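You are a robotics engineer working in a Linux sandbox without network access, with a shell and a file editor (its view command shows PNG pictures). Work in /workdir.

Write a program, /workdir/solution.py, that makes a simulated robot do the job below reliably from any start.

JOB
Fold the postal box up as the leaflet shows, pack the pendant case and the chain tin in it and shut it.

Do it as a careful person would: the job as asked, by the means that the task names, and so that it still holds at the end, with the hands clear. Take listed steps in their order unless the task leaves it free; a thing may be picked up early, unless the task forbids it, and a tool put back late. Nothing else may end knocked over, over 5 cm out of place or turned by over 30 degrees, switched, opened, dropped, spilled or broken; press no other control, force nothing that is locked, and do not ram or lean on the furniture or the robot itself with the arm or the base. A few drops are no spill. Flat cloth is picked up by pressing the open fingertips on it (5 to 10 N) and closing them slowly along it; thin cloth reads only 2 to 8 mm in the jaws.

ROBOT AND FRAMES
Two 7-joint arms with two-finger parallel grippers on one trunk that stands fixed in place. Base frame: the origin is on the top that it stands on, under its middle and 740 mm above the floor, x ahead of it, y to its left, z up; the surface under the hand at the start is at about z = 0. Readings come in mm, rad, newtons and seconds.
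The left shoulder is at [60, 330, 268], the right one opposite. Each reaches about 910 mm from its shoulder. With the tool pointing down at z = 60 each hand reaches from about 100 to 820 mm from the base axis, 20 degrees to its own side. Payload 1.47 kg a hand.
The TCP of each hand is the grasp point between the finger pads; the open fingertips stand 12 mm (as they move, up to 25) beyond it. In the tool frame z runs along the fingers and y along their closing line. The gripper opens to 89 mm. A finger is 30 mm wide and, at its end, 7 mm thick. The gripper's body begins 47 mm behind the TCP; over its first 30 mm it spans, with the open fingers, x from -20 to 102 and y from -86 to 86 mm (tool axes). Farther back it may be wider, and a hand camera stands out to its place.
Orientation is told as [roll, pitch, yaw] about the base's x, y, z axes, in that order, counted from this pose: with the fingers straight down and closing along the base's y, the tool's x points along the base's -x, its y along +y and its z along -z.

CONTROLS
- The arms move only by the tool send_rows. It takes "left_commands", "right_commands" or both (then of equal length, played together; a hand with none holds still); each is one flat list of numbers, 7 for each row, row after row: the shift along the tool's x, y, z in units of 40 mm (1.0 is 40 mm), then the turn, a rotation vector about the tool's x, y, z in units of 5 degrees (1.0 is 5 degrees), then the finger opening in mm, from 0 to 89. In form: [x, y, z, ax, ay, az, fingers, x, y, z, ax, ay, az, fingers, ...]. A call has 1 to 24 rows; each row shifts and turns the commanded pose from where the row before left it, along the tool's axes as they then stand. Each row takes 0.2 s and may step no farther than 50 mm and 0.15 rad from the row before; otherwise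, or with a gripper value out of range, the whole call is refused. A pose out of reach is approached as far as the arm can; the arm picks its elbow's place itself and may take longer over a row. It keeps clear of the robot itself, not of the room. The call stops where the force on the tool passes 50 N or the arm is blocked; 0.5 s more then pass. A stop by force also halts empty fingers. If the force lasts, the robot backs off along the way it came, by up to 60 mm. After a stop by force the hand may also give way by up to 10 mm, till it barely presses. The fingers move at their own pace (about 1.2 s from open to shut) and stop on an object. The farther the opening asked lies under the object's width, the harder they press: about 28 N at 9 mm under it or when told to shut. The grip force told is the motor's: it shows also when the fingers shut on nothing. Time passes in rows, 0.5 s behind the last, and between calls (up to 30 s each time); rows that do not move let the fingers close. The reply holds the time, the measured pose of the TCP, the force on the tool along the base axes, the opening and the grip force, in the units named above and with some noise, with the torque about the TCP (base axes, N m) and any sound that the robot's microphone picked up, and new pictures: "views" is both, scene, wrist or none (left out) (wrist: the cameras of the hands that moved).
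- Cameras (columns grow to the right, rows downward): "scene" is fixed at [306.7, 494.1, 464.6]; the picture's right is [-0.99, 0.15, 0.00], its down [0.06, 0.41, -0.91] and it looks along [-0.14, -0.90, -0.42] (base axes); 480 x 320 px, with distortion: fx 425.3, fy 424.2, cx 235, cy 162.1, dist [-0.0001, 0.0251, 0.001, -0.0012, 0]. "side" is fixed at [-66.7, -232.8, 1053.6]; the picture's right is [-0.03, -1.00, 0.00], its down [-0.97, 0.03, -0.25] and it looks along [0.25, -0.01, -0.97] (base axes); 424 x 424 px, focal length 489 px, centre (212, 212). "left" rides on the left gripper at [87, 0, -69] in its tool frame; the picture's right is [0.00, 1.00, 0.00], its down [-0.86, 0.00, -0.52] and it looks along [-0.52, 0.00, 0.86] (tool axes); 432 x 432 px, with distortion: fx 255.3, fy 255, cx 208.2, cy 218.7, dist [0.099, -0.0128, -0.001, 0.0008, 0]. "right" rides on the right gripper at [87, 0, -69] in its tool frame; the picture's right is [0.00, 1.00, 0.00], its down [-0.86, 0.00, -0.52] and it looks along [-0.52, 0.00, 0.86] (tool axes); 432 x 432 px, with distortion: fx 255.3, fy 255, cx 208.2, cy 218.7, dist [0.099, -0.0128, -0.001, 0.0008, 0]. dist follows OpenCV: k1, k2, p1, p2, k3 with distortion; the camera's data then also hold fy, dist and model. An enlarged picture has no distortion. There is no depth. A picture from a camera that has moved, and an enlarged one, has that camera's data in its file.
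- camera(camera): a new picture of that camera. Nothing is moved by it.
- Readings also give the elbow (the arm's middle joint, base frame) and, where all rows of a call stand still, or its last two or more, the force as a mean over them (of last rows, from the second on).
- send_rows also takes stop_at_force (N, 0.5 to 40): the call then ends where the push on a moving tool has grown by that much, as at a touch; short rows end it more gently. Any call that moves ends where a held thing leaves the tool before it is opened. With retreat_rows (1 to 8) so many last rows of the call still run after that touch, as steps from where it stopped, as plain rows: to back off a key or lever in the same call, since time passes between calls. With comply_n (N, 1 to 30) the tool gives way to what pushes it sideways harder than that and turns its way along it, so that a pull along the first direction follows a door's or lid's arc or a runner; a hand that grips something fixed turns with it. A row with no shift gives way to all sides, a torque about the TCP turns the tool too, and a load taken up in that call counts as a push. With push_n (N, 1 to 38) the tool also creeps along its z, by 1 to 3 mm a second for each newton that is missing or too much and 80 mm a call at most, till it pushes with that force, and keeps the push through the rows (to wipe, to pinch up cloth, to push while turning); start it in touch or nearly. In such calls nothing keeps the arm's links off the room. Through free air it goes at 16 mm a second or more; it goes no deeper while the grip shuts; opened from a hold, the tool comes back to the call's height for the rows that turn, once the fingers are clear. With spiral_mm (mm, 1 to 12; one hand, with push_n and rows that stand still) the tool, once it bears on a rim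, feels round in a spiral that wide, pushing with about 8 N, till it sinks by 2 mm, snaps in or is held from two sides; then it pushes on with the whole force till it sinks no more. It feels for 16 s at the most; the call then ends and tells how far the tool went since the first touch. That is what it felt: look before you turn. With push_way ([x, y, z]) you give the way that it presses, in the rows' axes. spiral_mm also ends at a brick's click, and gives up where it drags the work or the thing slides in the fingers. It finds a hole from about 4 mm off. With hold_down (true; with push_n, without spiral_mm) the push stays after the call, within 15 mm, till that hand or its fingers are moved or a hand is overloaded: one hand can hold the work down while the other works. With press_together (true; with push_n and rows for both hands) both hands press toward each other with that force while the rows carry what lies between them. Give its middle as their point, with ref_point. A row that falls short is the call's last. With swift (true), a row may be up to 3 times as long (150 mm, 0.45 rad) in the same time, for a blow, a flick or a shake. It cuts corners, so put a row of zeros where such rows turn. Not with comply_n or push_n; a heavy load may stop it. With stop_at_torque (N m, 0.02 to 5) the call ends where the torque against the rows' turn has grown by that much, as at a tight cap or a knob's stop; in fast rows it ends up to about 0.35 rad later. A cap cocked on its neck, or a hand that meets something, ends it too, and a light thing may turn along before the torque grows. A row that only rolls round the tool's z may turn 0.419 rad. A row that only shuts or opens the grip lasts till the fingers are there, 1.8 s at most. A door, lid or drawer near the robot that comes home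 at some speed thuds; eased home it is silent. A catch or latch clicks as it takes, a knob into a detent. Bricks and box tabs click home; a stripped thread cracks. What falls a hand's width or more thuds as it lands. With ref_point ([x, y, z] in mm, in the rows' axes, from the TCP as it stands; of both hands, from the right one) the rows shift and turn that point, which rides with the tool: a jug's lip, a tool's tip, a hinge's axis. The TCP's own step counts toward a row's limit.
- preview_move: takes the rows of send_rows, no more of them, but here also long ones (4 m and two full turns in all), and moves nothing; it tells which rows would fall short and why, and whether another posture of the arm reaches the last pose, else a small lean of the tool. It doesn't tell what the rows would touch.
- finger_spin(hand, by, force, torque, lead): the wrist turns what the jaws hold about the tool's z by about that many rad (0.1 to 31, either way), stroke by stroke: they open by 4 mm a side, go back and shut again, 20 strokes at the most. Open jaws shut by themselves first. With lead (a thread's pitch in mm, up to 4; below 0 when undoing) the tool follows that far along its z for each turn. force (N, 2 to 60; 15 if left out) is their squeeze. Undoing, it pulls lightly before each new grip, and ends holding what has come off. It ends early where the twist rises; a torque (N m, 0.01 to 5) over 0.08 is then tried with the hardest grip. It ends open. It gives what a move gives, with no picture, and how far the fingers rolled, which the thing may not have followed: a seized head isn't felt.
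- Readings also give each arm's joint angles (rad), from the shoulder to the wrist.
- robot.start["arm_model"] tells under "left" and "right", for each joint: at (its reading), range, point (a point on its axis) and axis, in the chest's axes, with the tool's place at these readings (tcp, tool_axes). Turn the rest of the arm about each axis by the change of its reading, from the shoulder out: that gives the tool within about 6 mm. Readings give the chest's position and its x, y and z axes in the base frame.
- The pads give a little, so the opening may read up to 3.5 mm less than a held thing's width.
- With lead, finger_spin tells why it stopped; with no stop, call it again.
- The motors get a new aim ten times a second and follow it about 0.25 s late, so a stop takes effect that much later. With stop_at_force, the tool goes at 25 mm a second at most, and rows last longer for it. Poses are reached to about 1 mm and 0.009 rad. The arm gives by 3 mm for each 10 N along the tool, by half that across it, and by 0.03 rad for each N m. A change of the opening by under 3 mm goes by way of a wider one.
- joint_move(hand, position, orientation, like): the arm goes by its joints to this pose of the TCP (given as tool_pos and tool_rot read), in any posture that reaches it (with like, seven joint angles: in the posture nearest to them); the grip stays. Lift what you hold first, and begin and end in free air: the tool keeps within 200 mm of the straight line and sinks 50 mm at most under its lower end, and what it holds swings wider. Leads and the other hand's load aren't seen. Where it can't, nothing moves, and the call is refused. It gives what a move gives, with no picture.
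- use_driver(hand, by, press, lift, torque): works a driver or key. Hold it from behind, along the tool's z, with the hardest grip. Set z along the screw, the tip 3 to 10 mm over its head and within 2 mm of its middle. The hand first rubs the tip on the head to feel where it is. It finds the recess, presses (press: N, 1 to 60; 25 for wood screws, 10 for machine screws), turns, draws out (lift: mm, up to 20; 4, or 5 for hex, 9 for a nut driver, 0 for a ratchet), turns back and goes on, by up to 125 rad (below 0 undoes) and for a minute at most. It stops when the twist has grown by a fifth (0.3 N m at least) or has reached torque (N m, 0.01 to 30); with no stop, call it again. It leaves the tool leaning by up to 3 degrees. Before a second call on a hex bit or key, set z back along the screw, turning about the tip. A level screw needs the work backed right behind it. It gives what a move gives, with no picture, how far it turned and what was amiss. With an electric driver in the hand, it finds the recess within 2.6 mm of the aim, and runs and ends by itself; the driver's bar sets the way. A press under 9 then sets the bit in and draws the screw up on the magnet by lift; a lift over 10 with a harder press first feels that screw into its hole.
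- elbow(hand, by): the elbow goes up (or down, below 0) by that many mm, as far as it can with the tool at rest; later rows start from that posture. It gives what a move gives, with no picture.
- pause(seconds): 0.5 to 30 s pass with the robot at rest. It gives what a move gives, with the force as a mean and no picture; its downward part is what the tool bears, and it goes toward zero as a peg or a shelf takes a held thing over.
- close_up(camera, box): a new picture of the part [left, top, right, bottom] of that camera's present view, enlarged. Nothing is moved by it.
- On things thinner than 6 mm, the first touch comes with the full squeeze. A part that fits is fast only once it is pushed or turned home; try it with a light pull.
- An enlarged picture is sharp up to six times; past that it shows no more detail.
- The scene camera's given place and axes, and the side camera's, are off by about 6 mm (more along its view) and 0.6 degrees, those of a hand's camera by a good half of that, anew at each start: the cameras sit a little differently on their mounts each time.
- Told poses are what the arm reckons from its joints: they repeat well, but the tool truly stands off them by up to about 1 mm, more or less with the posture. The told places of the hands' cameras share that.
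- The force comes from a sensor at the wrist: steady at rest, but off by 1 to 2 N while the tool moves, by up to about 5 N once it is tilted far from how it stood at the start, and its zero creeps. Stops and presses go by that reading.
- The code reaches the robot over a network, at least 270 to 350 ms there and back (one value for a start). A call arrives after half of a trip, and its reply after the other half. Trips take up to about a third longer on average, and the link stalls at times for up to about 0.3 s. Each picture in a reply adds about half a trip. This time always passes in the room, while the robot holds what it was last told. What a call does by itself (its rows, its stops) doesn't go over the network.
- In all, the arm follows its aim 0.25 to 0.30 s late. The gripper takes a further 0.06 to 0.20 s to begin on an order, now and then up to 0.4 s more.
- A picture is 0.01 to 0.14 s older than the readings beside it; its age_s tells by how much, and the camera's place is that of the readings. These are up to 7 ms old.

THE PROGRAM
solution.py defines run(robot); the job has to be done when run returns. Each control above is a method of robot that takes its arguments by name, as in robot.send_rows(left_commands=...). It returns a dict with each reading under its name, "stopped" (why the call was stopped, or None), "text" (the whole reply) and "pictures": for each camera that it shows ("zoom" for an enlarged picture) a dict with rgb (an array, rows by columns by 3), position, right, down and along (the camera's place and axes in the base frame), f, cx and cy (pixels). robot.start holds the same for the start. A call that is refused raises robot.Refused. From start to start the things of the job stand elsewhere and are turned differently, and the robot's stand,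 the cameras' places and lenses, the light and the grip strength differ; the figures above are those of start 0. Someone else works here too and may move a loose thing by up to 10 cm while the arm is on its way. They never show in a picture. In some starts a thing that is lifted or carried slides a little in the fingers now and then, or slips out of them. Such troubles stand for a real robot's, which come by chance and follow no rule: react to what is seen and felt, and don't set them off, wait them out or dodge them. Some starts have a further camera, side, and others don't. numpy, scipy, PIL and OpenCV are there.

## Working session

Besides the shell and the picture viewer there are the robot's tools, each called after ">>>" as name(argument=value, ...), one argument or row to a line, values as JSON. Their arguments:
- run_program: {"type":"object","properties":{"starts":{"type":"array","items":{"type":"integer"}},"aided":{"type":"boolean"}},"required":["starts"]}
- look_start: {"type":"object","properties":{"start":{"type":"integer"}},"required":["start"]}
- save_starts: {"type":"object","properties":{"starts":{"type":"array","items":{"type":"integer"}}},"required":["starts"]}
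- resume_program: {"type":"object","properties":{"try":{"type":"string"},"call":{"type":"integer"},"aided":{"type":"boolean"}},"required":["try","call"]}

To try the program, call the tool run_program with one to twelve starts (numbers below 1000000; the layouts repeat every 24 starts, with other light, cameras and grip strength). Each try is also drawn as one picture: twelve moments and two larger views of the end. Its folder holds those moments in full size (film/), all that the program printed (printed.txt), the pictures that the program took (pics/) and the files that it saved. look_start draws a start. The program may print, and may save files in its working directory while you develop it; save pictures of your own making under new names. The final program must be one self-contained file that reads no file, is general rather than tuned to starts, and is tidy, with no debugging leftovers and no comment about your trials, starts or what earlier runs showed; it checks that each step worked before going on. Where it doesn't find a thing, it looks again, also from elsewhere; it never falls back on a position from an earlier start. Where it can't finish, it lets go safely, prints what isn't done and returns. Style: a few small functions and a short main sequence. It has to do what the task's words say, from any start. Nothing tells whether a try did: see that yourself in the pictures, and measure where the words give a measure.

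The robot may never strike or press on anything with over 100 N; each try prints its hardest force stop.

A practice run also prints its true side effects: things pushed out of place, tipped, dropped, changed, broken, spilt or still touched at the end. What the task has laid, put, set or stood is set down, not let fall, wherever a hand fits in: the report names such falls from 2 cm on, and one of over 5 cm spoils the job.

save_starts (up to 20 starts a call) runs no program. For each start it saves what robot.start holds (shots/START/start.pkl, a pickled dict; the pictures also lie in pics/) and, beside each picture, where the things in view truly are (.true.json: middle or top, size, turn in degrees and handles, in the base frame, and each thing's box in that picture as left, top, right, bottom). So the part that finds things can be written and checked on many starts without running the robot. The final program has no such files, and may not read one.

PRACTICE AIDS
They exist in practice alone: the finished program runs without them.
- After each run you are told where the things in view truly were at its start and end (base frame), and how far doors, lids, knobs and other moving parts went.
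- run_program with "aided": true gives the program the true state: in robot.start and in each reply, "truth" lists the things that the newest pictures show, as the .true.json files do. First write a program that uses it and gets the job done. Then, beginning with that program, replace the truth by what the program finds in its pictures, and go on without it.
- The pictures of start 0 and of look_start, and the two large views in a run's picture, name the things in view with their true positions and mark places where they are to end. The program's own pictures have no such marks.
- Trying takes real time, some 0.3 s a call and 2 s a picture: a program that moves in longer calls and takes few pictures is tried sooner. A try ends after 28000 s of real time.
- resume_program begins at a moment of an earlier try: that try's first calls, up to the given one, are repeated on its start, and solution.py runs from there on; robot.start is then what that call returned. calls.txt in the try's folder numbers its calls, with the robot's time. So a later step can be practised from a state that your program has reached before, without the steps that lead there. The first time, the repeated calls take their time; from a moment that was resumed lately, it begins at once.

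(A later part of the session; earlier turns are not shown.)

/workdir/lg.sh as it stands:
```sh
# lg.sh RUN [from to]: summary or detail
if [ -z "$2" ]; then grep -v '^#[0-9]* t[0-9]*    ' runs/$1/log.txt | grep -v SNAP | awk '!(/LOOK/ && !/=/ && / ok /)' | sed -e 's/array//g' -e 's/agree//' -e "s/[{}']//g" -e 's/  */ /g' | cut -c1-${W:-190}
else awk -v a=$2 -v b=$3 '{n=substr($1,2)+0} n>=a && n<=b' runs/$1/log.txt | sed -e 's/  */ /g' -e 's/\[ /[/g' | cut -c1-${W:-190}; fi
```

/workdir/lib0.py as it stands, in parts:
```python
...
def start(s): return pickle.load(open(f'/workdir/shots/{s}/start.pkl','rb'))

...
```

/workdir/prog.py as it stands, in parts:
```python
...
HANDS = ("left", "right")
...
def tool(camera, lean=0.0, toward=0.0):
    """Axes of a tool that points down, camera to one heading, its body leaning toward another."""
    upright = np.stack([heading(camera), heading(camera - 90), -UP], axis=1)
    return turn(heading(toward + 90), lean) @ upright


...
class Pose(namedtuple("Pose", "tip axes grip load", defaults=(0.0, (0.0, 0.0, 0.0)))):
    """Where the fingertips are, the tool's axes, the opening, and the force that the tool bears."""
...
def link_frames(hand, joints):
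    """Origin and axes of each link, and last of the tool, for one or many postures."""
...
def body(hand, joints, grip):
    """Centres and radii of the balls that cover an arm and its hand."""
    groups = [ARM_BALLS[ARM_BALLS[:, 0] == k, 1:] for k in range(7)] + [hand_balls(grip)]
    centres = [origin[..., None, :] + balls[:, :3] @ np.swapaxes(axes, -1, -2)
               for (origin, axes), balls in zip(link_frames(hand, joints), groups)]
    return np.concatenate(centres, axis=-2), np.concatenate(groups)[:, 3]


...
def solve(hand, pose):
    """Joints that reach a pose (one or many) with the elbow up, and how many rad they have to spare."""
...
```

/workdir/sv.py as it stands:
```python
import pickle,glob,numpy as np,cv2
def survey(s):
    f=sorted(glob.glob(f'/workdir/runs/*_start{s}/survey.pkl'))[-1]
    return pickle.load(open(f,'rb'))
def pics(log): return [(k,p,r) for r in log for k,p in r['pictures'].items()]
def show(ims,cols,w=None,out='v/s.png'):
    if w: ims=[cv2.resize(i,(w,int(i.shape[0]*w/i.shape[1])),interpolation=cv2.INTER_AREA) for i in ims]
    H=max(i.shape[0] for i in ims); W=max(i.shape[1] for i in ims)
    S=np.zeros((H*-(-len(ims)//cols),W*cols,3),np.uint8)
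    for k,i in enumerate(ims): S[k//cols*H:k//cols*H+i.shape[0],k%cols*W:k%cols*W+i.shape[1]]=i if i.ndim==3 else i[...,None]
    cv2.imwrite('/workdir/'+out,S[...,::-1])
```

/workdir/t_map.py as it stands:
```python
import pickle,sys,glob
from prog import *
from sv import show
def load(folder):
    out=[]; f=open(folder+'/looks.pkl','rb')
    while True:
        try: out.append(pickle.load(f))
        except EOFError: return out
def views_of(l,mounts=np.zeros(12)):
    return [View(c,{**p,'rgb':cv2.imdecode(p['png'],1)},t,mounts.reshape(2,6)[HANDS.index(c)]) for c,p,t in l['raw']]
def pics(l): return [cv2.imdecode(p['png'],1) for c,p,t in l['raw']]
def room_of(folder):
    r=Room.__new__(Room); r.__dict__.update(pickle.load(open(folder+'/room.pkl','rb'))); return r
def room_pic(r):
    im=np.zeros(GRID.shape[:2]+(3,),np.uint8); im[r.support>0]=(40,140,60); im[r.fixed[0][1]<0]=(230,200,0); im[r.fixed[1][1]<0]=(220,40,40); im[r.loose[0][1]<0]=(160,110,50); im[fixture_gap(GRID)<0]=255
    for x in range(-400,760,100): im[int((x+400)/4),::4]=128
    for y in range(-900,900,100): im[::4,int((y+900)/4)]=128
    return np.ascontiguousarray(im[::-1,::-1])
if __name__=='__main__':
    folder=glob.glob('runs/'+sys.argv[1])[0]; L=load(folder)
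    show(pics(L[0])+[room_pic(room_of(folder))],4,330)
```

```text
truly, parts that move: postal box lid flap turns from 90 (shut) to 0 (open) degrees: 0 at the start, -3.3 to 100.3 on the way, 86.9 at the end; postal box lid turns from 90 (shut) to 0 (open) degrees: 0 at the start, -0.2 to 92.8 on the way, 92.8 at the end; postal box left lid wing turns from 90 (shut) to 0 (open) degrees: 0 at the start, 0 to 168.1 on the way, 94.8 at the end; postal box right lid wing turns from 90 (shut) to 0 (open) degrees: 0 at the start, 0 to 168.5 on the way, 94.9 at the end; postal box back wall turns from 90 (shut) to 0 (open) degrees: -0 at the start, -0.4 to 90.5 on the way, 87.6 at the end; postal box left back ear turns from 90 (shut) to 0 (open) degrees: 0 at the start, -59.8 to 166 on the way, 89.5 at the end; postal box right back ear turns from 90 (shut) to 0 (open) degrees: 0 at the start, -57.7 to 166.3 on the way, 89.5 at the end; postal box right side turns from 90 (shut) to 0 (open) degrees: -0 at the start, -0 to 154.4 on the way, 90 at the end

start 187: the program ran to its end; ended at 1148 s after 548 calls; force stops 0; side effects: none; picture: runs/052_start187/film.png
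truly, at the start (base frame, mm): postal box middle [247.0, -236.0, 2.0], turned 24.0 degrees; pendant case middle [55.0, -698.0, 19.0], turned -161.0 degrees; postal box inside top [247.0, -235.0, 3.0], turned 24.0 degrees; chain tin middle [25.0, -609.0, 18.0], turned -161.0 degrees; postal box right back ear middle [311.0, -103.0, 2.0], turned to 0.0 degrees (shut 90.0, open 0.0); postal box right side middle [350.0, -192.0, 2.0], turned to -0.0 degrees (shut 90.0, open 0.0); postal box right lid wing middle [263.0, -20.0, 2.0], turned to 0.0 degrees (shut 90.0, open 0.0); postal box leaflet middle [561.0, -379.0, 133.0], turned -98.0 degrees; postal box right front ear middle [389.0, -281.0, 2.0], turned to -0.0 degrees (shut 90.0, open 0.0); postal box back wall middle [209.0, -147.0, 2.0], turned to -0.0 degrees (shut 90.0, open 0.0); postal box inner wall middle [309.0, -378.0, 2.0], turned to -0.0 degrees (shut 90.0, open 0.0); postal box lid middle [172.0, -63.0, 2.0], turned to 0.0 degrees (shut 90.0, open 0.0); postal box wall top middle [298.0, -352.0, 2.0], turned to -0.0 degrees (shut 90.0, open 0.0); postal box front wall middle [286.0, -326.0, 2.0], turned to -0.0 degrees (shut 90.0, open 0.0); postal box lid flap middle [137.0, 17.0, 2.0], turned to 0.0 degrees (shut 90.0, open 0.0); postal box left front ear middle [184.0, -371.0, 2.0], turned to -0.0 degrees (shut 90.0, open 0.0)
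truly, at the end (base frame, mm): postal box middle [239.0, -135.0, 2.0], turned -173.0 degrees; pendant case middle [202.0, -142.0, 13.0], turned -173.0 degrees; postal box inside top [239.0, -137.0, 3.0], turned -173.0 degrees; chain tin middle [281.0, -133.0, 12.0], turned -155.0 degrees; postal box lid middle [240.0, -142.0, 52.0], turned to 92.7 degrees (shut 90.0, open 0.0); postal box left back ear middle [305.0, -197.0, 27.0], turned to 89.5 degrees (shut 90.0, open 0.0); postal box back wall middle [248.0, -207.0, 27.0], turned to 87.6 degrees (shut 90.0, open 0.0); postal box left lid wing middle [319.0, -130.0, 33.0], turned to 95.6 degrees (shut 90.0, open 0.0); postal box left side middle [325.0, -125.0, 27.0], turned to 89.8 degrees (shut 90.0, open 0.0); postal box wall top middle [231.0, -67.0, 52.0], turned to 91.8 degrees (shut 90.0, open 0.0); postal box right back ear middle [190.0, -210.0, 27.0], turned to 89.5 degrees (shut 90.0, open 0.0); postal box lid flap middle [232.0, -75.0, 31.0], turned to 86.9 degrees (shut 90.0, open 0.0); postal box right lid wing middle [160.0, -149.0, 33.0], turned to 94.8 degrees (shut 90.0, open 0.0); postal box left front ear middle [288.0, -61.0, 27.0], turned to 89.6 degrees (shut 90.0, open 0.0); postal box inner wall middle [232.0, -71.0, 27.0], turned to 87.4 degrees (shut 90.0, open 0.0); postal box front wall middle [231.0, -64.0, 27.0], turned to 89.5 degrees (shut 90.0, open 0.0)
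truly, parts that move: postal box right back ear turns from 90 (shut) to 0 (open) degrees: 0 at the start, -63.3 to 165.3 on the way, 89.5 at the end; postal box right side turns from 90 (shut) to 0 (open) degrees: -0 at the start, -0 to 156.2 on the way, 89.9 at the end; postal box right lid wing turns from 90 (shut) to 0 (open) degrees: 0 at the start, 0 to 167.3 on the way, 94.8 at the end; postal box right front ear turns from 90 (shut) to 0 (open) degrees: -0 at the start, -63.3 to 167.2 on the way, 89.6 at the end; postal box back wall turns from 90 (shut) to 0 (open) degrees: -0 at the start, -0.6 to 90.5 on the way, 87.6 at the end; postal box inner wall turns from 90 (shut) to 0 (open) degrees: -0 at the start, -1 to 109 on the way, 87.4 at the end; postal box lid turns from 90 (shut) to 0 (open) degrees: 0 at the start, -0.3 to 92.7 on the way, 92.7 at the end; postal box wall top turns from 90 (shut) to 0 (open) degrees: -0 at the start, -0 to 97.7 on the way, 91.8 at the end

start 190: the program ran to its end; ended at 958 s after 463 calls; force stops 0; side effects: none; picture: runs/052_start190/film.png
truly, at the start (base frame, mm): postal box middle [168.0, 151.0, 2.0], turned -90.0 degrees; pendant case middle [86.0, -155.0, 19.0], turned 75.0 degrees; postal box inside top [170.0, 151.0, 3.0], turned -90.0 degrees; chain tin middle [177.0, -179.0, 18.0], turned 75.0 degrees; postal box leaflet middle [574.0, 122.0, 133.0], turned -100.0 degrees; postal box left lid wing middle [361.0, 251.0, 2.0], turned to 0.0 degrees (shut 90.0, open 0.0); postal box lid flap middle [445.0, 150.0, 2.0], turned to 0.0 degrees (shut 90.0, open 0.0); postal box lid middle [357.0, 150.0, 2.0], turned to 0.0 degrees (shut 90.0, open 0.0); postal box left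 back ear middle [265.0, 263.0, 2.0], turned to 0.0 degrees (shut 90.0, open 0.0); postal box back wall middle [265.0, 151.0, 2.0], turned to -0.0 degrees (shut 90.0, open 0.0); postal box right lid wing middle [360.0, 49.0, 2.0], turned to 0.0 degrees (shut 90.0, open 0.0); postal box right back ear middle [264.0, 39.0, 2.0], turned to 0.0 degrees (shut 90.0, open 0.0); postal box left side middle [169.0, 263.0, 2.0], turned to -0.0 degrees (shut 90.0, open 0.0); order board middle [131.0, -167.0, 5.0], turned 75.0 degrees; postal box right side middle [168.0, 39.0, 2.0], turned to -0.0 degrees (shut 90.0, open 0.0)
truly, at the end (base frame, mm): postal box middle [213.0, 112.0, 2.0], turned -37.0 degrees; pendant case middle [86.0, -155.0, 19.0], turned 75.0 degrees; postal box inside top [214.0, 114.0, 3.0], turned -37.0 degrees; chain tin middle [184.0, 139.0, 12.0], turned -82.0 degrees; postal box lid flap middle [349.0, 295.0, 125.0], turned to 43.9 degrees (shut 90.0, open 0.0); postal box wall top middle [171.0, 58.0, 52.0], turned to 92.9 degrees (shut 90.0, open 0.0); postal box left side middle [143.0, 164.0, 27.0], turned to 89.6 degrees (shut 90.0, open 0.0); postal box left lid wing middle [245.0, 290.0, 82.0], turned to 95.5 degrees (shut 90.0, open 0.0); postal box lid middle [315.0, 249.0, 65.0], turned to 7.8 degrees (shut 90.0, open 0.0); postal box inner wall middle [174.0, 61.0, 27.0], turned to 86.3 degrees (shut 90.0, open 0.0); postal box left back ear middle [209.0, 204.0, 27.0], turned to 84.0 degrees (shut 90.0, open 0.0); postal box left front ear middle [126.0, 92.0, 27.0], turned to 89.6 degrees (shut 90.0, open 0.0); postal box front wall middle [169.0, 55.0, 27.0], turned to 89.5 degrees (shut 90.0, open 0.0); postal box right lid wing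 middle [374.0, 193.0, 82.0], turned to 95.1 degrees (shut 90.0, open 0.0); postal box right back ear middle [301.0, 134.0, 27.0], turned to 85.5 degrees (shut 90.0, open 0.0); postal box right front ear middle [217.0, 23.0, 27.0], turned to 89.6 degrees (shut 90.0, open 0.0)
truly, parts that move: postal box left lid wing turns from 90 (shut) to 0 (open) degrees: 0 at the start, 0 to 168.8 on the way, 95.5 at the end; postal box lid flap turns from 90 (shut) to 0 (open) degrees: 0 at the start, -4.2 to 89.8 on the way, 43.9 at the end; postal box lid turns from 90 (shut) to 0 (open) degrees: 0 at the start, -0.2 to 30 on the way, 7.8 at the end; postal box left back ear turns from 90 (shut) to 0 (open) degrees: 0 at the start, -58 to 163.6 on the way, 84 at the end; postal box back wall turns from 90 (shut) to 0 (open) degrees: -0 at the start, -0.6 to 76.1 on the way, 28.2 at the end; postal box right lid wing turns from 90 (shut) to 0 (open) degrees: 0 at the start, 0 to 168.2 on the way, 95.1 at the end; postal box right back ear turns from 90 (shut) to 0 (open) degrees: 0 at the start, -57.6 to 167.4 on the way, 85.5 at the end; postal box left side turns from 90 (shut) to 0 (open) degrees: -0 at the start, -0 to 154.5 on the way, 89.6 at the end
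giving up, there is no room for the pendant case; not done: pendant case, lid, lid's edge

start 191: the program ran to its end; ended at 1209 s after 581 calls; force stops 0; side effects: none; picture: runs/052_start191/film.png
truly, at the start (base frame, mm): postal box middle [166.0, 152.0, 2.0], turned -56.0 degrees; pendant case middle [208.0, -199.0, 19.0], turned 28.0 degrees; postal box inside top [167.0, 153.0, 3.0], turned -56.0 degrees; chain tin middle [253.0, -281.0, 18.0], turned 28.0 degrees; postal box leaflet middle [595.0, 187.0, 133.0], turned -95.0 degrees; postal box right lid wing middle [381.0, 178.0, 2.0], turned to 0.0 degrees (shut 90.0, open 0.0); order board middle [231.0, -240.0, 5.0], turned 28.0 degrees; postal box lid middle [322.0, 260.0, 2.0], turned to 0.0 degrees (shut 90.0, open 0.0); postal box lid flap middle [394.0, 309.0, 2.0], turned to 0.0 degrees (shut 90.0, open 0.0); postal box right back ear middle [309.0, 115.0, 2.0], turned to 0.0 degrees (shut 90.0, open 0.0); postal box back wall middle [246.0, 208.0, 2.0], turned to -0.0 degrees (shut 90.0, open 0.0); postal box left lid wing middle [267.0, 345.0, 2.0], turned to 0.0 degrees (shut 90.0, open 0.0); postal box right side middle [229.0, 60.0, 2.0], turned to -0.0 degrees (shut 90.0, open 0.0); postal box left back ear middle [182.0, 300.0, 2.0], turned to 0.0 degrees (shut 90.0, open 0.0); postal box right front ear middle [149.0, 5.0, 2.0], turned to -0.0 degrees (shut 90.0, open 0.0); postal box left side middle [102.0, 245.0, 2.0], turned to -0.0 degrees (shut 90.0, open 0.0)
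truly, at the end (base frame, mm): postal box middle [382.0, -99.0, 2.0], turned -158.0 degrees; pendant case middle [344.0, -115.0, 13.0], turned -70.0 degrees; postal box inside top [383.0, -101.0, 3.0], turned -158.0 degrees; chain tin middle [419.0, -89.0, 12.0], turned 140.0 degrees; postal box wall top middle [357.0, -35.0, 52.0], turned to 93.1 degrees (shut 90.0, open 0.0); postal box lid middle [385.0, -106.0, 52.0], turned to 92.7 degrees (shut 90.0, open 0.0); postal box lid flap middle [360.0, -43.0, 31.0], turned to 86.9 degrees (shut 90.0, open 0.0); postal box inner wall middle [358.0, -39.0, 27.0], turned to 86.1 degrees (shut 90.0, open 0.0); postal box front wall middle [356.0, -32.0, 27.0], turned to 89.5 degrees (shut 90.0, open 0.0); postal box left front ear middle [410.0, -14.0, 27.0], turned to 89.6 degrees (shut 90.0, open 0.0); postal box right front ear middle [304.0, -56.0, 27.0], turned to 89.6 degrees (shut 90.0, open 0.0); postal box right lid wing middle [309.0, -132.0, 33.0], turned to 95.8 degrees (shut 90.0, open 0.0); postal box left lid wing middle [458.0, -74.0, 33.0], turned to 96.2 degrees (shut 90.0, open 0.0); postal box right side middle [302.0, -131.0, 27.0], turned to 90.1 degrees (shut 90.0, open 0.0); postal box left side middle [463.0, -67.0, 27.0], turned to 89.7 degrees (shut 90.0, open 0.0); postal box back wall middle [409.0, -167.0, 27.0], turned to 87.6 degrees (shut 90.0, open 0.0)
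truly, parts that move: postal box right lid wing turns from 90 (shut) to 0 (open) degrees: 0 at the start, 0 to 169.5 on the way, 95.8 at the end; postal box lid turns from 90 (shut) to 0 (open) degrees: 0 at the start, -0.3 to 92.7 on the way, 92.7 at the end; postal box lid flap turns from 90 (shut) to 0 (open) degrees: 0 at the start, -3.6 to 101.7 on the way, 86.9 at the end; postal box right back ear turns from 90 (shut) to 0 (open) degrees: 0 at the start, -62.7 to 166.3 on the way, 89.5 at the end; postal box back wall turns from 90 (shut) to 0 (open) degrees: -0 at the start, -0.7 to 90.5 on the way, 87.6 at the end; postal box left lid wing turns from 90 (shut) to 0 (open) degrees: 0 at the start, 0 to 170 on the way, 96.2 at the end; postal box right side turns from 90 (shut) to 0 (open) degrees: -0 at the start, -0 to 156 on the way, 90.1 at the end; postal box left back ear turns from 90 (shut) to 0 (open) degrees: 0 at the start, -58.3 to 162.9 on the way, 89.4 at the end
anew: stopped in row 3 (left hand): the arm was blocked; the commanded pose is now the measured one

start 189: the program ran to its end; ended at 1632 s after 787 calls; force stops 0; side effects: none; picture: runs/052_start189/film.png
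truly, at the start (base frame, mm): postal box middle [69.0, 164.0, 2.0], turned -71.0 degrees; pendant case middle [215.0, -76.0, 19.0], turned -15.0 degrees; postal box inside top [71.0, 165.0, 3.0], turned -71.0 degrees; chain tin middle [191.0, -167.0, 18.0], turned -15.0 degrees; postal box leaflet middle [534.0, 173.0, 133.0], turned -87.0 degrees; postal box lid flap middle [331.0, 255.0, 2.0], turned to 0.0 degrees (shut 90.0, open 0.0); postal box right lid wing middle [284.0, 132.0, 2.0], turned to 0.0 degrees (shut 90.0, open 0.0); postal box lid middle [248.0, 227.0, 2.0], turned to 0.0 degrees (shut 90.0, open 0.0); order board middle [203.0, -122.0, 5.0], turned -15.0 degrees; postal box left lid wing middle [218.0, 323.0, 2.0], turned to 0.0 degrees (shut 90.0, open 0.0); postal box right back ear middle [198.0, 90.0, 2.0], turned to 0.0 degrees (shut 90.0, open 0.0); postal box back wall middle [161.0, 196.0, 2.0], turned to -0.0 degrees (shut 90.0, open 0.0); postal box left back ear middle [124.0, 302.0, 2.0], turned to 0.0 degrees (shut 90.0, open 0.0); postal box right side middle [106.0, 59.0, 2.0], turned to -0.0 degrees (shut 90.0, open 0.0)
truly, at the end (base frame, mm): postal box middle [229.0, 109.0, 2.0], turned -6.0 degrees; pendant case middle [267.0, 108.0, 13.0], turned -91.0 degrees; postal box inside top [229.0, 111.0, 3.0], turned -6.0 degrees; chain tin middle [188.0, 120.0, 12.0], turned 99.0 degrees; postal box lid middle [230.0, 116.0, 52.0], turned to 92.7 degrees (shut 90.0, open 0.0); postal box wall top middle [222.0, 41.0, 52.0], turned to 91.6 degrees (shut 90.0, open 0.0); postal box lid flap middle [223.0, 49.0, 31.0], turned to 86.8 degrees (shut 90.0, open 0.0); postal box right lid wing middle [309.0, 105.0, 33.0],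 turned to 95.1 degrees (shut 90.0, open 0.0); postal box inner wall middle [222.0, 45.0, 27.0], turned to 87.8 degrees (shut 90.0, open 0.0); postal box left lid wing middle [149.0, 122.0, 33.0], turned to 93.0 degrees (shut 90.0, open 0.0); postal box front wall middle [221.0, 38.0, 27.0], turned to 89.5 degrees (shut 90.0, open 0.0); postal box back wall middle [237.0, 182.0, 27.0], turned to 87.5 degrees (shut 90.0, open 0.0); postal box right side middle [315.0, 100.0, 27.0], turned to 89.9 degrees (shut 90.0, open 0.0); postal box left side middle [143.0, 119.0, 27.0], turned to 89.9 degrees (shut 90.0, open 0.0); postal box right front ear middle [279.0, 35.0, 27.0], turned to 89.6 degrees (shut 90.0, open 0.0); postal box left front ear middle [165.0, 47.0, 27.0], turned to 89.6 degrees (shut 90.0, open 0.0)
truly, parts that move: postal box lid flap turns from 90 (shut) to 0 (open) degrees: 0 at the start, -4.6 to 101.1 on the way, 86.8 at the end; postal box right lid wing turns from 90 (shut) to 0 (open) degrees: 0 at the start, 0 to 169 on the way, 95.1 at the end; postal box lid turns from 90 (shut) to 0 (open) degrees: 0 at the start, -0.4 to 92.7 on the way, 92.7 at the end; postal box left lid wing turns from 90 (shut) to 0 (open) degrees: 0 at the start, 0 to 169.5 on the way, 93 at the end; postal box right back ear turns from 90 (shut) to 0 (open) degrees: 0 at the start, -59.4 to 166.8 on the way, 89.5 at the end; postal box back wall turns from 90 (shut) to 0 (open) degrees: -0 at the start, -0.3 to 90.5 on the way, 87.5 at the end; postal box left back ear turns from 90 (shut) to 0 (open) degrees: 0 at the start, -60.6 to 165.7 on the way, 89.5 at the end; postal box right side turns from 90 (shut) to 0 (open) degrees: -0 at the start, -0 to 155 on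 the way, 89.9 at the end

start 170: the program ran to its end; ended at 1027 s after 519 calls; force stops 0; side effects: none; picture: runs/052_start170/film.png
truly, at the start (base frame, mm): postal box middle [138.0, 157.0, 2.0], turned 114.0 degrees; pendant case middle [105.0, 505.0, 19.0], turned 99.0 degrees; postal box inside top [136.0, 156.0, 3.0], turned 114.0 degrees; chain tin middle [197.0, 519.0, 18.0], turned 99.0 degrees; postal box left front ear middle [273.0, 95.0, 2.0], turned to -0.0 degrees (shut 90.0, open 0.0); order board middle [151.0, 512.0, 5.0], turned 99.0 degrees; postal box inner wall middle [279.0, 220.0, 2.0], turned to -0.0 degrees (shut 90.0, open 0.0); postal box wall top middle [253.0, 209.0, 2.0], turned to -0.0 degrees (shut 90.0, open 0.0); postal box front wall middle [227.0, 197.0, 2.0], turned to -0.0 degrees (shut 90.0, open 0.0); postal box left side middle [184.0, 54.0, 2.0], turned to -0.0 degrees (shut 90.0, open 0.0)
truly, at the end (base frame, mm): postal box middle [259.0, -130.0, 2.0], turned -2.0 degrees; pendant case middle [299.0, -128.0, 13.0], turned -92.0 degrees; postal box inside top [259.0, -128.0, 3.0], turned -2.0 degrees; chain tin middle [226.0, -125.0, 12.0], turned -83.0 degrees; postal box wall top middle [257.0, -198.0, 52.0], turned to 91.5 degrees (shut 90.0, open 0.0); postal box right front ear middle [314.0, -200.0, 27.0], turned to 89.6 degrees (shut 90.0, open 0.0); postal box front wall middle [257.0, -202.0, 27.0], turned to 89.4 degrees (shut 90.0, open 0.0); postal box lid flap middle [257.0, -190.0, 31.0], turned to 86.9 degrees (shut 90.0, open 0.0); postal box inner wall middle [257.0, -194.0, 27.0], turned to 87.7 degrees (shut 90.0, open 0.0); postal box left back ear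 middle [204.0, -59.0, 27.0], turned to 89.5 degrees (shut 90.0, open 0.0); postal box back wall middle [262.0, -57.0, 27.0], turned to 87.6 degrees (shut 90.0, open 0.0); postal box left front ear middle [200.0, -196.0, 27.0], turned to 89.6 degrees (shut 90.0, open 0.0); postal box lid middle [259.0, -123.0, 52.0], turned to 92.8 degrees (shut 90.0, open 0.0); postal box right lid wing middle [339.0, -128.0, 33.0], turned to 95.9 degrees (shut 90.0, open 0.0); postal box right side middle [346.0, -133.0, 27.0], turned to 89.5 degrees (shut 90.0, open 0.0); postal box right back ear middle [320.0, -63.0, 27.0], turned to 89.4 degrees (shut 90.0, open 0.0)
truly, parts that move: postal box left front ear turns from 90 (shut) to 0 (open) degrees: -0 at the start, -57.6 to 166.2 on the way, 89.6 at the end; postal box inner wall turns from 90 (shut) to 0 (open) degrees: -0 at the start, -0.6 to 109.3 on the way, 87.7 at the end; postal box wall top turns from 90 (shut) to 0 (open) degrees: -0 at the start, -0.2 to 97.6 on the way, 91.5 at the end; postal box front wall turns from 90 (shut) to 0 (open) degrees: -0 at the start, -0.1 to 90.5 on the way, 89.4 at the end; postal box left side turns from 90 (shut) to 0 (open) degrees: -0 at the start, -0 to 154.4 on the way, 89.8 at the end; postal box left back ear turns from 90 (shut) to 0 (open) degrees: 0 at the start, -57.5 to 165.4 on the way, 89.5 at the end; postal box back wall turns from 90 (shut) to 0 (open) degrees: -0 at the start, -0.6 to 90.5 on the way, 87.6 at the end; postal box left lid wing turns from 90 (shut) to 0 (open) degrees: 0 at the start, 0 to 170 on the way, 95.8 at the end

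start 188: the program ran to its end; ended at 1106 s after 585 calls; force stops 0; side effects: none; picture: runs/052_start188/film.png
truly, at the start (base frame, mm): postal box middle [94.0, -184.0, 2.0], turned 89.0 degrees; pendant case middle [119.0, 198.0, 19.0], turned 9.0 degrees; postal box inside top [93.0, -184.0, 3.0], turned 89.0 degrees; chain tin middle [134.0, 105.0, 18.0], turned 9.0 degrees; postal box inner wall middle [249.0, -187.0, 2.0], turned to -0.0 degrees (shut 90.0, open 0.0); postal box left front ear middle [190.0, -298.0, 2.0], turned to -0.0 degrees (shut 90.0, open 0.0); postal box wall top middle [221.0, -186.0, 2.0], turned to -0.0 degrees (shut 90.0, open 0.0); order board middle [126.0, 151.0, 5.0], turned 9.0 degrees; postal box front wall middle [192.0, -186.0, 2.0], turned to -0.0 degrees (shut 90.0, open 0.0); postal box right front ear middle [194.0, -74.0, 2.0], turned to -0.0 degrees (shut 90.0, open 0.0)
truly, at the end (base frame, mm): postal box middle [248.0, -231.0, 2.0], turned -12.0 degrees; pendant case middle [290.0, -238.0, 13.0], turned 83.0 degrees; postal box inside top [248.0, -230.0, 3.0], turned -12.0 degrees; chain tin middle [209.0, -222.0, 12.0], turned 87.0 degrees; postal box wall top middle [234.0, -299.0, 52.0], turned to 92.8 degrees (shut 90.0, open 0.0); postal box right front ear middle [290.0, -310.0, 27.0], turned to 89.6 degrees (shut 90.0, open 0.0); postal box right lid wing middle [327.0, -244.0, 33.0], turned to 96.6 degrees (shut 90.0, open 0.0); postal box lid middle [249.0, -224.0, 52.0], turned to 92.9 degrees (shut 90.0, open 0.0); postal box right side middle [333.0, -249.0, 27.0], turned to 89.7 degrees (shut 90.0, open 0.0); postal box lid flap middle [236.0, -290.0, 30.0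], turned to 86.8 degrees (shut 90.0, open 0.0); postal box front wall middle [233.0, -302.0, 27.0], turned to 89.4 degrees (shut 90.0, open 0.0); postal box inner wall middle [235.0, -295.0, 27.0], turned to 86.4 degrees (shut 90.0, open 0.0); order board middle [126.0, 151.0, 5.0], turned 9.0 degrees; postal box right back ear middle [319.0, -176.0, 27.0], turned to 89.4 degrees (shut 90.0, open 0.0); postal box left front ear middle [178.0, -287.0, 27.0], turned to 89.6 degrees (shut 90.0, open 0.0); postal box back wall middle [263.0, -160.0, 27.0], turned to 87.6 degrees (shut 90.0, open 0.0)
truly, parts that move: postal box inner wall turns from 90 (shut) to 0 (open) degrees: -0 at the start, -1.1 to 108.6 on the way, 86.4 at the end; postal box left front ear turns from 90 (shut) to 0 (open) degrees: -0 at the start, -61.7 to 167.9 on the way, 89.6 at the end; postal box wall top turns from 90 (shut) to 0 (open) degrees: -0 at the start, -0 to 98 on the way, 92.8 at the end; postal box front wall turns from 90 (shut) to 0 (open) degrees: -0 at the start, -0 to 90.5 on the way, 89.4 at the end; postal box right front ear turns from 90 (shut) to 0 (open) degrees: -0 at the start, -55.9 to 166.7 on the way, 89.6 at the end; postal box left side turns from 90 (shut) to 0 (open) degrees: -0 at the start, -0 to 155.6 on the way, 89.5 at the end; postal box left back ear turns from 90 (shut) to 0 (open) degrees: 0 at the start, -61.7 to 160.1 on the way, 89.4 at the end; postal box right side turns from 90 (shut) to 0 (open) degrees: -0 at the start, -0 to 153.9 on the way, 89.7 at the end
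```

```bash
cd /workdir; ./lg.sh 052_start190 | tail -12; echo; ./lg.sh 052_start175 | grep -B3 -A1 '!!'; echo;  ./lg.sh 052_start191 | grep -B3 -A2 '!!'
```

```text
#387 t782 LOOK 2 ok [ 153.9 114. 1350.6] err [-0.4 -0.5 0.2] 146 6 rw=100/95
#391 t804 ACT slide right pose: ([86.5, 0. , 30. ]), places: ([-0.1, 58. , 52.5])
#405 t827 LOOK 2 FAIL [ 213.4 114.5 1403.5] err [nan nan nan] 
#415 t846 ACT fold_flap left lean: 25, toward: 85, distance: 80, camera: 90
#431 t885 ACT level right lean: 12, toward: 90, across: 0, camera: -135
#438 t894 LOOK 2 ok [ 211.5 114.4 1403. ] err [-2.2 1.1 -0.4] 123 0 flap=19/44
#442 t906 SPOT (chain tin, ([ 176., -180., 0.]), [177.0, -179.0, 18.0], 75.0) last [ 176. -180. 0.]
#442 t906 ACT pick_up right width: 49, floor: np.float64(9.0), lean: -28, camera: 300
#452 t924 ACT set_down right spot: (-38, 2), floor: 3.0, width: 49, lean: -28, camera: 180
#459 t933 SPOT (chain tin, ([184., 140., 0.]), [184.0, 139.0, 12.0], -82.0) last [184. 140. 0.]
#459 t933 !! Failure there is no room for the pendant case
#463 t956 END [212.7 112.3 -36.6] flap: 43.9, wall top: 92.9, left side: 89.6, lid: 7.8, left wing: 95.5, inner wall: 86.3, left back ear: 84.0, left front ear: 89.6, front wall: 89.5, right


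#416 t889 LOOK 2 ok [ 483.9 -244.8 861.6] err [0.7 0.9 0.7] 114 1 lw=90/97
#421 t899 LOOK 2 FAIL [ 483.9 -244.8 861.6] err [nan nan nan] 
#429 t916 ACT fold_flap right lean: 22, toward: 45, distance: 80, camera: 0
#433 t925 !! Upset stopped in row 3 (left hand): the arm was blocked; the commanded pose is now the measured one
#436 t932 ACT level left lean: 20, toward: 45, across: 0, camera: -180
#443 t941 LOOK 2 ok [ 483.1 -244.7 861.5] err [1.4 1.2 0.6] 124 2 flap=0/1
```

```bash
cd /workdir; grep -n "STOP" runs/052_start175/log.txt | cut -c1-220; W=200 ./lg.sh 052_start191 426 446; ls runs/052_start190/snap*
```

```text
1:#1 t2    se l [361.7 264.1 260.6] F[-0.1 -0.3  0.1] g88.8 e12 q3=-0.7 r [ 398.8 -169.2  225.6] F[-0.2  0.2  0. ] g88.8 e54 q3=-0.7 STOP stopped in row 5 (right hand): the arm was blocked (forearm on something outside);
2:#2 t5    se l [353.2 265.6 247.7] F[0.2 0.  0.1] g88.8 e3 q3=-0.7 r [ 386.3 -174.5  224.9] F[0.  0.1 0.3] g88.8 e40 q3=-0.6 STOP stopped in row 4 (right hand): the arm was blocked (forearm on something outside); the co
3:#3 t7    se l [350.4 266.2 247.7] F[-0.1  0.1  0.1] g88.8 e0 q3=-0.7 r [ 373.2 -179.9  224.2] F[0.  0.1 0.1] g88.8 e26 q3=-0.5 STOP stopped in row 4 (right hand): the arm was blocked (forearm on something outside); the
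4:#4 t9    se l [350.3 266.2 247.7] F[-0.1  0.   0.2] g88.8 e0 q3=-0.7 r [ 359.3 -186.5  223.7] F[0.  0.  0.2] g88.8 e10 q3=-0.4 STOP stopped in row 3 (right hand): the arm was blocked (forearm on something outside); the
405:#418 t877    se l [-37.4   2.3  13. ] F[-0.6 -1.2  1. ] g48.0 e8 STOP stopped in row 7 (left hand): the force on the tool changed by as much as was asked; the commanded pose now li 
429:#441 t913    se r [37.6  1.9 14.8] F[1.1 0.1 0.9] g55.2 e9 STOP stopped in row 7 (right hand): the force on the tool changed by as much as was asked; the commanded pose now l 
471:#482 t1000    se l [  0.6 -79.9  65.2] F[-0.6 -1.9  0.1] g0.0 e15 r [ 0.3 37.4 50. ] F[0.7 0.8 1.3] g80.0 e2 STOP stopped in row 4 (right hand): the held thing left the tool; the commanded pose is now the measured on
#426 t907 LOOK 2 ok [486.5 -245.9 861.6] err [-2. 0. 0.6] agree 63 0 
#427 t911 se r [3. 0.5 231.7] F[-0.5 -0.2 -0.8] g0.0 e1 
#428 t913 jo r [0. 322.4 115.1] F[-0.5 -0.5 -0.7] g0.0 e342 
#429 t916 jo l [15.6 99.6 127.2] F[0.6 0.2 -0.7] g0.0 e475 
#429 t916 ACT fold_flap {} right {'lean': 22, 'toward': 45, 'distance': 80, 'camera': 0}
#430 t917 se l [15.8 99.6 127.6] F[0.5 0.3 -1. ] g0.0 e0 
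#431 t921 se l [0.2 175.3 16.2] F[0.8 0.3 -0.7] g0.0 e1 q3=-0.3 
#432 t923 se l [0.1 176. 7.1] F[3.8 -2.6 23.1] g0.0 e26 
#433 t925 se l [0.5 175.6 7.7] F[2.6 0.1 2.2] g0.0 e37 STOP stopped in row 3 (left hand): the arm was blocked; the commanded pose is now the measured one 
#433 t925 !! Upset stopped in row 3 (left hand): the arm was blocked; the commanded pose is now the measured one
#434 t928 se l [0.6 175.7 114.4] F[0.7 0.4 -0.8] g0.0 e1 q3=-0.3 
#435 t931 jo l [-0.4 35.7 149.9] F[0.7 0.6 -0.5] g0.0 e132 
#436 t932 jo r [19.7 291.5 249.8] F[-0.7 -0.3 -0.8] g0.0 e140 
#436 t932 ACT level {} left {'lean': 20, 'toward': 45, 'across': 0, 'camera': -180}
#437 t934 se l [-0.3 36. 150. ] F[0.5 0.2 -0.5] g0.0 e0 
#438 t936 se l [-0.4 35.9 53.4] F[1. -0.3 -0.7] g0.0 e1 
#439 t939 se l [-0.7 35.9 9.7] F[0.7 -0.2 -0.3] g0.0 e1 
#440 t941 se l [-0.1 35. 149.3] F[0.6 0.1 -1. ] g0.0 e1 
#443 t941 LOOK 2 ok [483.1 -244.7 861.5] err [1.4 1.2 0.6] agree 124 2 flap=0/1
#443 t941 SNAP ['flap']
#444 t946 jo l [16. 85.6 113.4] F[0.7 0.3 -0.7] g0.0 e55 
#445 t948 jo r [0.6 322. 114.8] F[-0.6 0. -0.5] g0.0 e140 
runs/052_start190/snap100.pkl
runs/052_start190/snap121.pkl
runs/052_start190/snap13.pkl
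runs/052_start190/snap136.pkl
runs/052_start190/snap156.pkl
runs/052_start190/snap177.pkl
runs/052_start190/snap205.pkl
runs/052_start190/snap231.pkl
runs/052_start190/snap263.pkl
runs/052_start190/snap276.pkl
runs/052_start190/snap309.pkl
runs/052_start190/snap323.pkl
runs/052_start190/snap356.pkl
runs/052_start190/snap387.pkl
runs/052_start190/snap39.pkl
runs/052_start190/snap400.pkl
runs/052_start190/snap438.pkl
runs/052_start190/snap459.pkl
runs/052_start190/snap53.pkl
runs/052_start190/snap79.pkl
```

>>> save_starts(
  starts=[175],
)

```text
shots/175: start.pkl, pics/000_scene.true.json, pics/000_right.true.json, pics/000_left.true.json, pics/000_side.true.json
```

```bash
cd /workdir; head -8 runs/052_start175/log.txt | cut -c1-260; ls runs/052_start175/film | head -20; python3 - <<'EOF'
from prog import *
import pickle
np.set_printoptions(precision=2,suppress=True)
s=pickle.load(open('shots/175/start.pkl','rb'))
for h in HANDS:
    q=np.array(s[h+'_joint angles']); print(h,q,s[h+'_tool_pos'],s[h+'_tool_rot'],s[h+'_elbow'])
    for o,a in link_frames(h,q): print('  ',o.round())
print({k:(p['position'],p['along']) for k,p in s['pictures'].items()})
from sv import show
show([p['rgb'] for p in s['pictures'].values()],2,480)
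EOF
```

```text
#1 t2    se l [361.7 264.1 260.6] F[-0.1 -0.3  0.1] g88.8 e12 q3=-0.7 r [ 398.8 -169.2  225.6] F[-0.2  0.2  0. ] g88.8 e54 q3=-0.7 STOP stopped in row 5 (right hand): the arm was blocked (forearm on something outside); the commanded pose is now t 
#2 t5    se l [353.2 265.6 247.7] F[0.2 0.  0.1] g88.8 e3 q3=-0.7 r [ 386.3 -174.5  224.9] F[0.  0.1 0.3] g88.8 e40 q3=-0.6 STOP stopped in row 4 (right hand): the arm was blocked (forearm on something outside); the commanded pose is now t 
#3 t7    se l [350.4 266.2 247.7] F[-0.1  0.1  0.1] g88.8 e0 q3=-0.7 r [ 373.2 -179.9  224.2] F[0.  0.1 0.1] g88.8 e26 q3=-0.5 STOP stopped in row 4 (right hand): the arm was blocked (forearm on something outside); the commanded pose is now t 
#4 t9    se l [350.3 266.2 247.7] F[-0.1  0.   0.2] g88.8 e0 q3=-0.7 r [ 359.3 -186.5  223.7] F[0.  0.  0.2] g88.8 e10 q3=-0.4 STOP stopped in row 3 (right hand): the arm was blocked (forearm on something outside); the commanded pose is now t 
#5 t11    se l [350.3 266.2 247.6] F[0. 0. 0.] g88.8 e0 q3=-0.7 r [ 350.2 -190.8  223.6] F[ 0.  -0.2 -0.1] g88.8 e0 q3=-0.4  
#6 t13    jo r [ 309.7 -230.2  318.2] F[ 0.2  0.  -0.1] g88.8 e110  
#7 t16    jo l [310.1 229.6 318.1] F[0.1 0.1 0.1] g88.8 e89  
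#10 t20    jo r [ 310.  -229.9  317.7] F[ 0.  -0.2 -0.2] g88.8 e0  
00_0s.png
01_59s.png
02_97s.png
03_163s.png
04_253s.png
05_347s.png
06_488s.png
07_601s.png
08_708s.png
09_846s.png
10_990s.png
11_1034s.png
left [ 1.19 -0.72 -0.69  2.25 -0.44  1.5  -2.48] [383.5, 260.0, 312.7] [-0.002, 0.0, 0.002] [29.1, 494.1, 515.1]
   [ 60. 330. 268.]
   [ 60. 330. 268.]
   [-13. 510. 488.]
   [ 30. 494. 514.]
   [323. 307. 559.]
   [323. 307. 559.]
   [383. 260. 462.]
   [383. 260. 312.]
right [ 1.46 -0.31 -0.93  2.19 -0.27  1.15 -2.48] [437.7, -151.0, 239.1] [-0.001, 0.0, 0.0] [95.0, -393.0, 556.9]
   [  60. -330.  268.]
   [  60. -330.  268.]
   [  50. -418.  547.]
   [  95. -393.  557.]
   [ 378. -198.  485.]
   [ 378. -198.  485.]
   [ 438. -152.  388.]
   [ 438. -152.  238.]
{'scene': (array([445.2, 892.3, 470.3]), array([-0.16, -0.89, -0.42])), 'right': (array([ 350.8, -150.6,  307.2]), array([ 0.52, -0.  , -0.86])), 'left': (array([297.9, 259.5, 381.7]), array([ 0.52, -0.  , -0.86])), 'side': (array([ -34.6,   13.5, 1033.5]), array([ 0.24,  0.03, -0.97]))}
```

View /workdir/v/s.png

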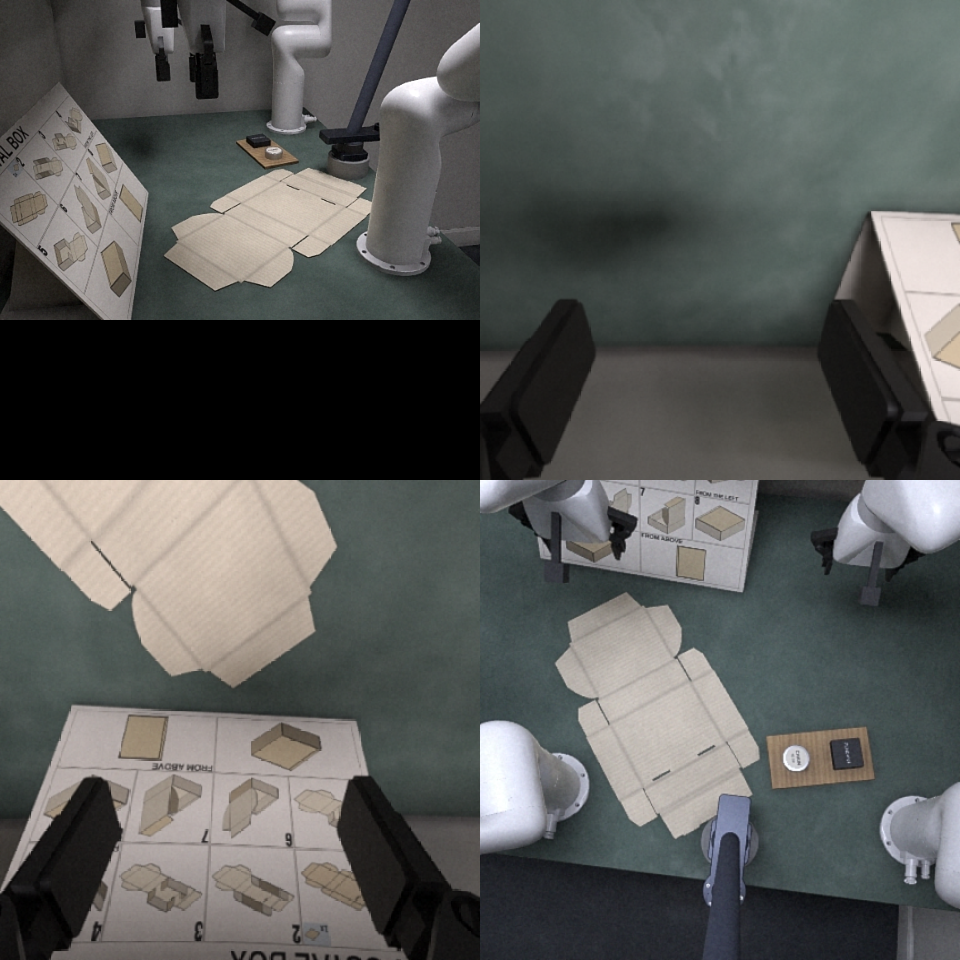

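```bash
cd /workdir; python3 - <<'EOF'
from t_map import *
np.set_printoptions(precision=2,suppress=True)
r=room_of('runs/052_start175'); show([room_pic(r)],1,900)
def miny(q):
    c,rad=body('right',np.array(q),89); k=(c[:,1]-rad).argmin(); return round((c[:,1]-rad)[k]),k,c[k].round()
print('start',miny([1.46,-0.31,-0.93,2.19,-0.27,1.15,-2.48]))
for y,cam in (230,-90),(150,45),(300,-45):
    print(y,miny(solve('right',Pose(np.array([310,-y,318.]),tool(-cam),89))[0]))
for x,y in (437,-151),(399,-169),(350,-191):
    print(x,miny(solve('right',Pose(np.array([x,y,212.]),tool(180),89))[0]))
import glob
for f in sorted(glob.glob('shots/*/start.pkl'),key=lambda f:int(f.split('/')[1])):
    s=pickle.load(open(f,'rb')); print(f.split('/')[1],*[(np.round(s[h+'_tool_pos']).astype(int).tolist(),round(s[h+'_joint angles'][2],1)) for h in HANDS])
EOF
```

```text
start (-482, np.int64(6), array([ 115., -432.,  540.]))
230 (-480, np.int64(6), array([ -66., -430.,  516.]))
150 (-486, np.int64(6), array([  -9., -436.,  535.]))
300 (-447, np.int64(2), array([  18., -395.,  318.]))
437 (-441, np.int64(2), array([  75., -389.,  337.]))
399 (-445, np.int64(2), array([  66., -393.,  335.]))
350 (-464, np.int64(6), array([  -9., -414.,  543.]))
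0 ([388, -48, 339], 0.1) ([69, -730, 236], -0.1)
1 ([377, 448, 343], 0.5) ([554, 9, 246], 0.4)
2 ([69, 730, 342], -0.0) ([463, 15, 338], 0.2)
3 ([457, 194, 297], -0.8) ([369, -130, 334], -0.4)
4 ([384, 259, 316], -0.7) ([490, -56, 266], 0.4)
5 ([356, 164, 331], -0.4) ([433, -163, 234], -0.9)
6 ([361, 289, 343], -0.5) ([377, -103, 293], -0.2)
7 ([542, 310, 243], -1.4) ([451, -104, 269], 0.0)
8 ([449, 249, 325], -0.8) ([365, -142, 323], -0.4)
9 ([436, 153, 267], -0.2) ([422, -190, 286], -0.9)
10 ([428, 476, 250], 0.6) ([462, 13, 292], 0.2)
11 ([394, 243, 270], -0.3) ([444, -129, 259], -0.2)
12 ([360, 291, 335], -0.7) ([381, -90, 334], -0.1)
13 ([68, 731, 343], -0.0) ([385, 72, 310], 0.1)
14 ([463, 12, 308], 0.2) ([454, -381, 250], 0.8)
15 ([448, 115, 246], 0.0) ([396, -239, 297], -0.8)
16 ([354, 166, 324], -0.4) ([436, -156, 261], -0.9)
17 ([382, 85, 330], -0.2) ([422, -191, 310], -0.8)
18 ([382, 262, 314], -0.3) ([447, -117, 284], -0.1)
19 ([460, -43, 243], 0.1) ([186, -710, 303], -0.0)
20 ([441, 141, 251], -0.2) ([451, -338, 253], -1.0)
21 ([467, 299, 267], -1.0) ([441, -142, 245], -0.9)
22 ([377, 267, 298], -0.7) ([381, -91, 329], -0.1)
23 ([415, 206, 288], -0.3) ([364, -146, 325], -0.4)
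49 ([390, 346, 313], 0.6) ([463, 20, 331], 0.1)
73 ([426, 378, 317], -0.8) ([509, -11, 298], 0.4)
97 ([418, 402, 260], 0.3) ([506, -16, 233], 0.4)
100 ([500, 358, 238], 1.9) ([386, -69, 330], 0.0)
101 ([410, 216, 253], -0.3) ([429, -174, 272], -0.9)
102 ([386, 255, 298], -0.8) ([383, -79, 306], -0.1)
103 ([379, 266, 343], -0.7) ([433, -162, 243], -0.9)
104 ([425, 184, 248], -0.3) ([410, -214, 309], -0.8)
105 ([424, 186, 272], -0.3) ([430, -172, 248], -0.9)
106 ([437, 504, 250], 0.8) ([456, 80, 279], 0.1)
107 ([405, 224, 276], -0.3) ([354, -167, 333], -0.4)
108 ([441, 376, 290], 0.8) ([388, -54, 326], 0.1)
109 ([68, 730, 247], -0.0) ([458, 65, 271], 0.1)
110 ([385, 69, 311], -0.0) ([380, -265, 329], -0.7)
111 ([425, 184, 302], -0.3) ([424, -186, 249], -0.9)
112 ([395, 241, 286], -0.3) ([431, -169, 290], -0.9)
113 ([368, 133, 322], -0.4) ([410, -216, 277], -0.8)
114 ([403, 229, 315], -0.3) ([443, -137, 260], -0.4)
115 ([462, -28, 249], 0.2) ([186, -710, 343], -0.1)
121 ([432, 508, 268], 0.3) ([462, 21, 259], 0.2)
175 ([384, 260, 313], -0.7) ([438, -151, 239], -0.9)
```

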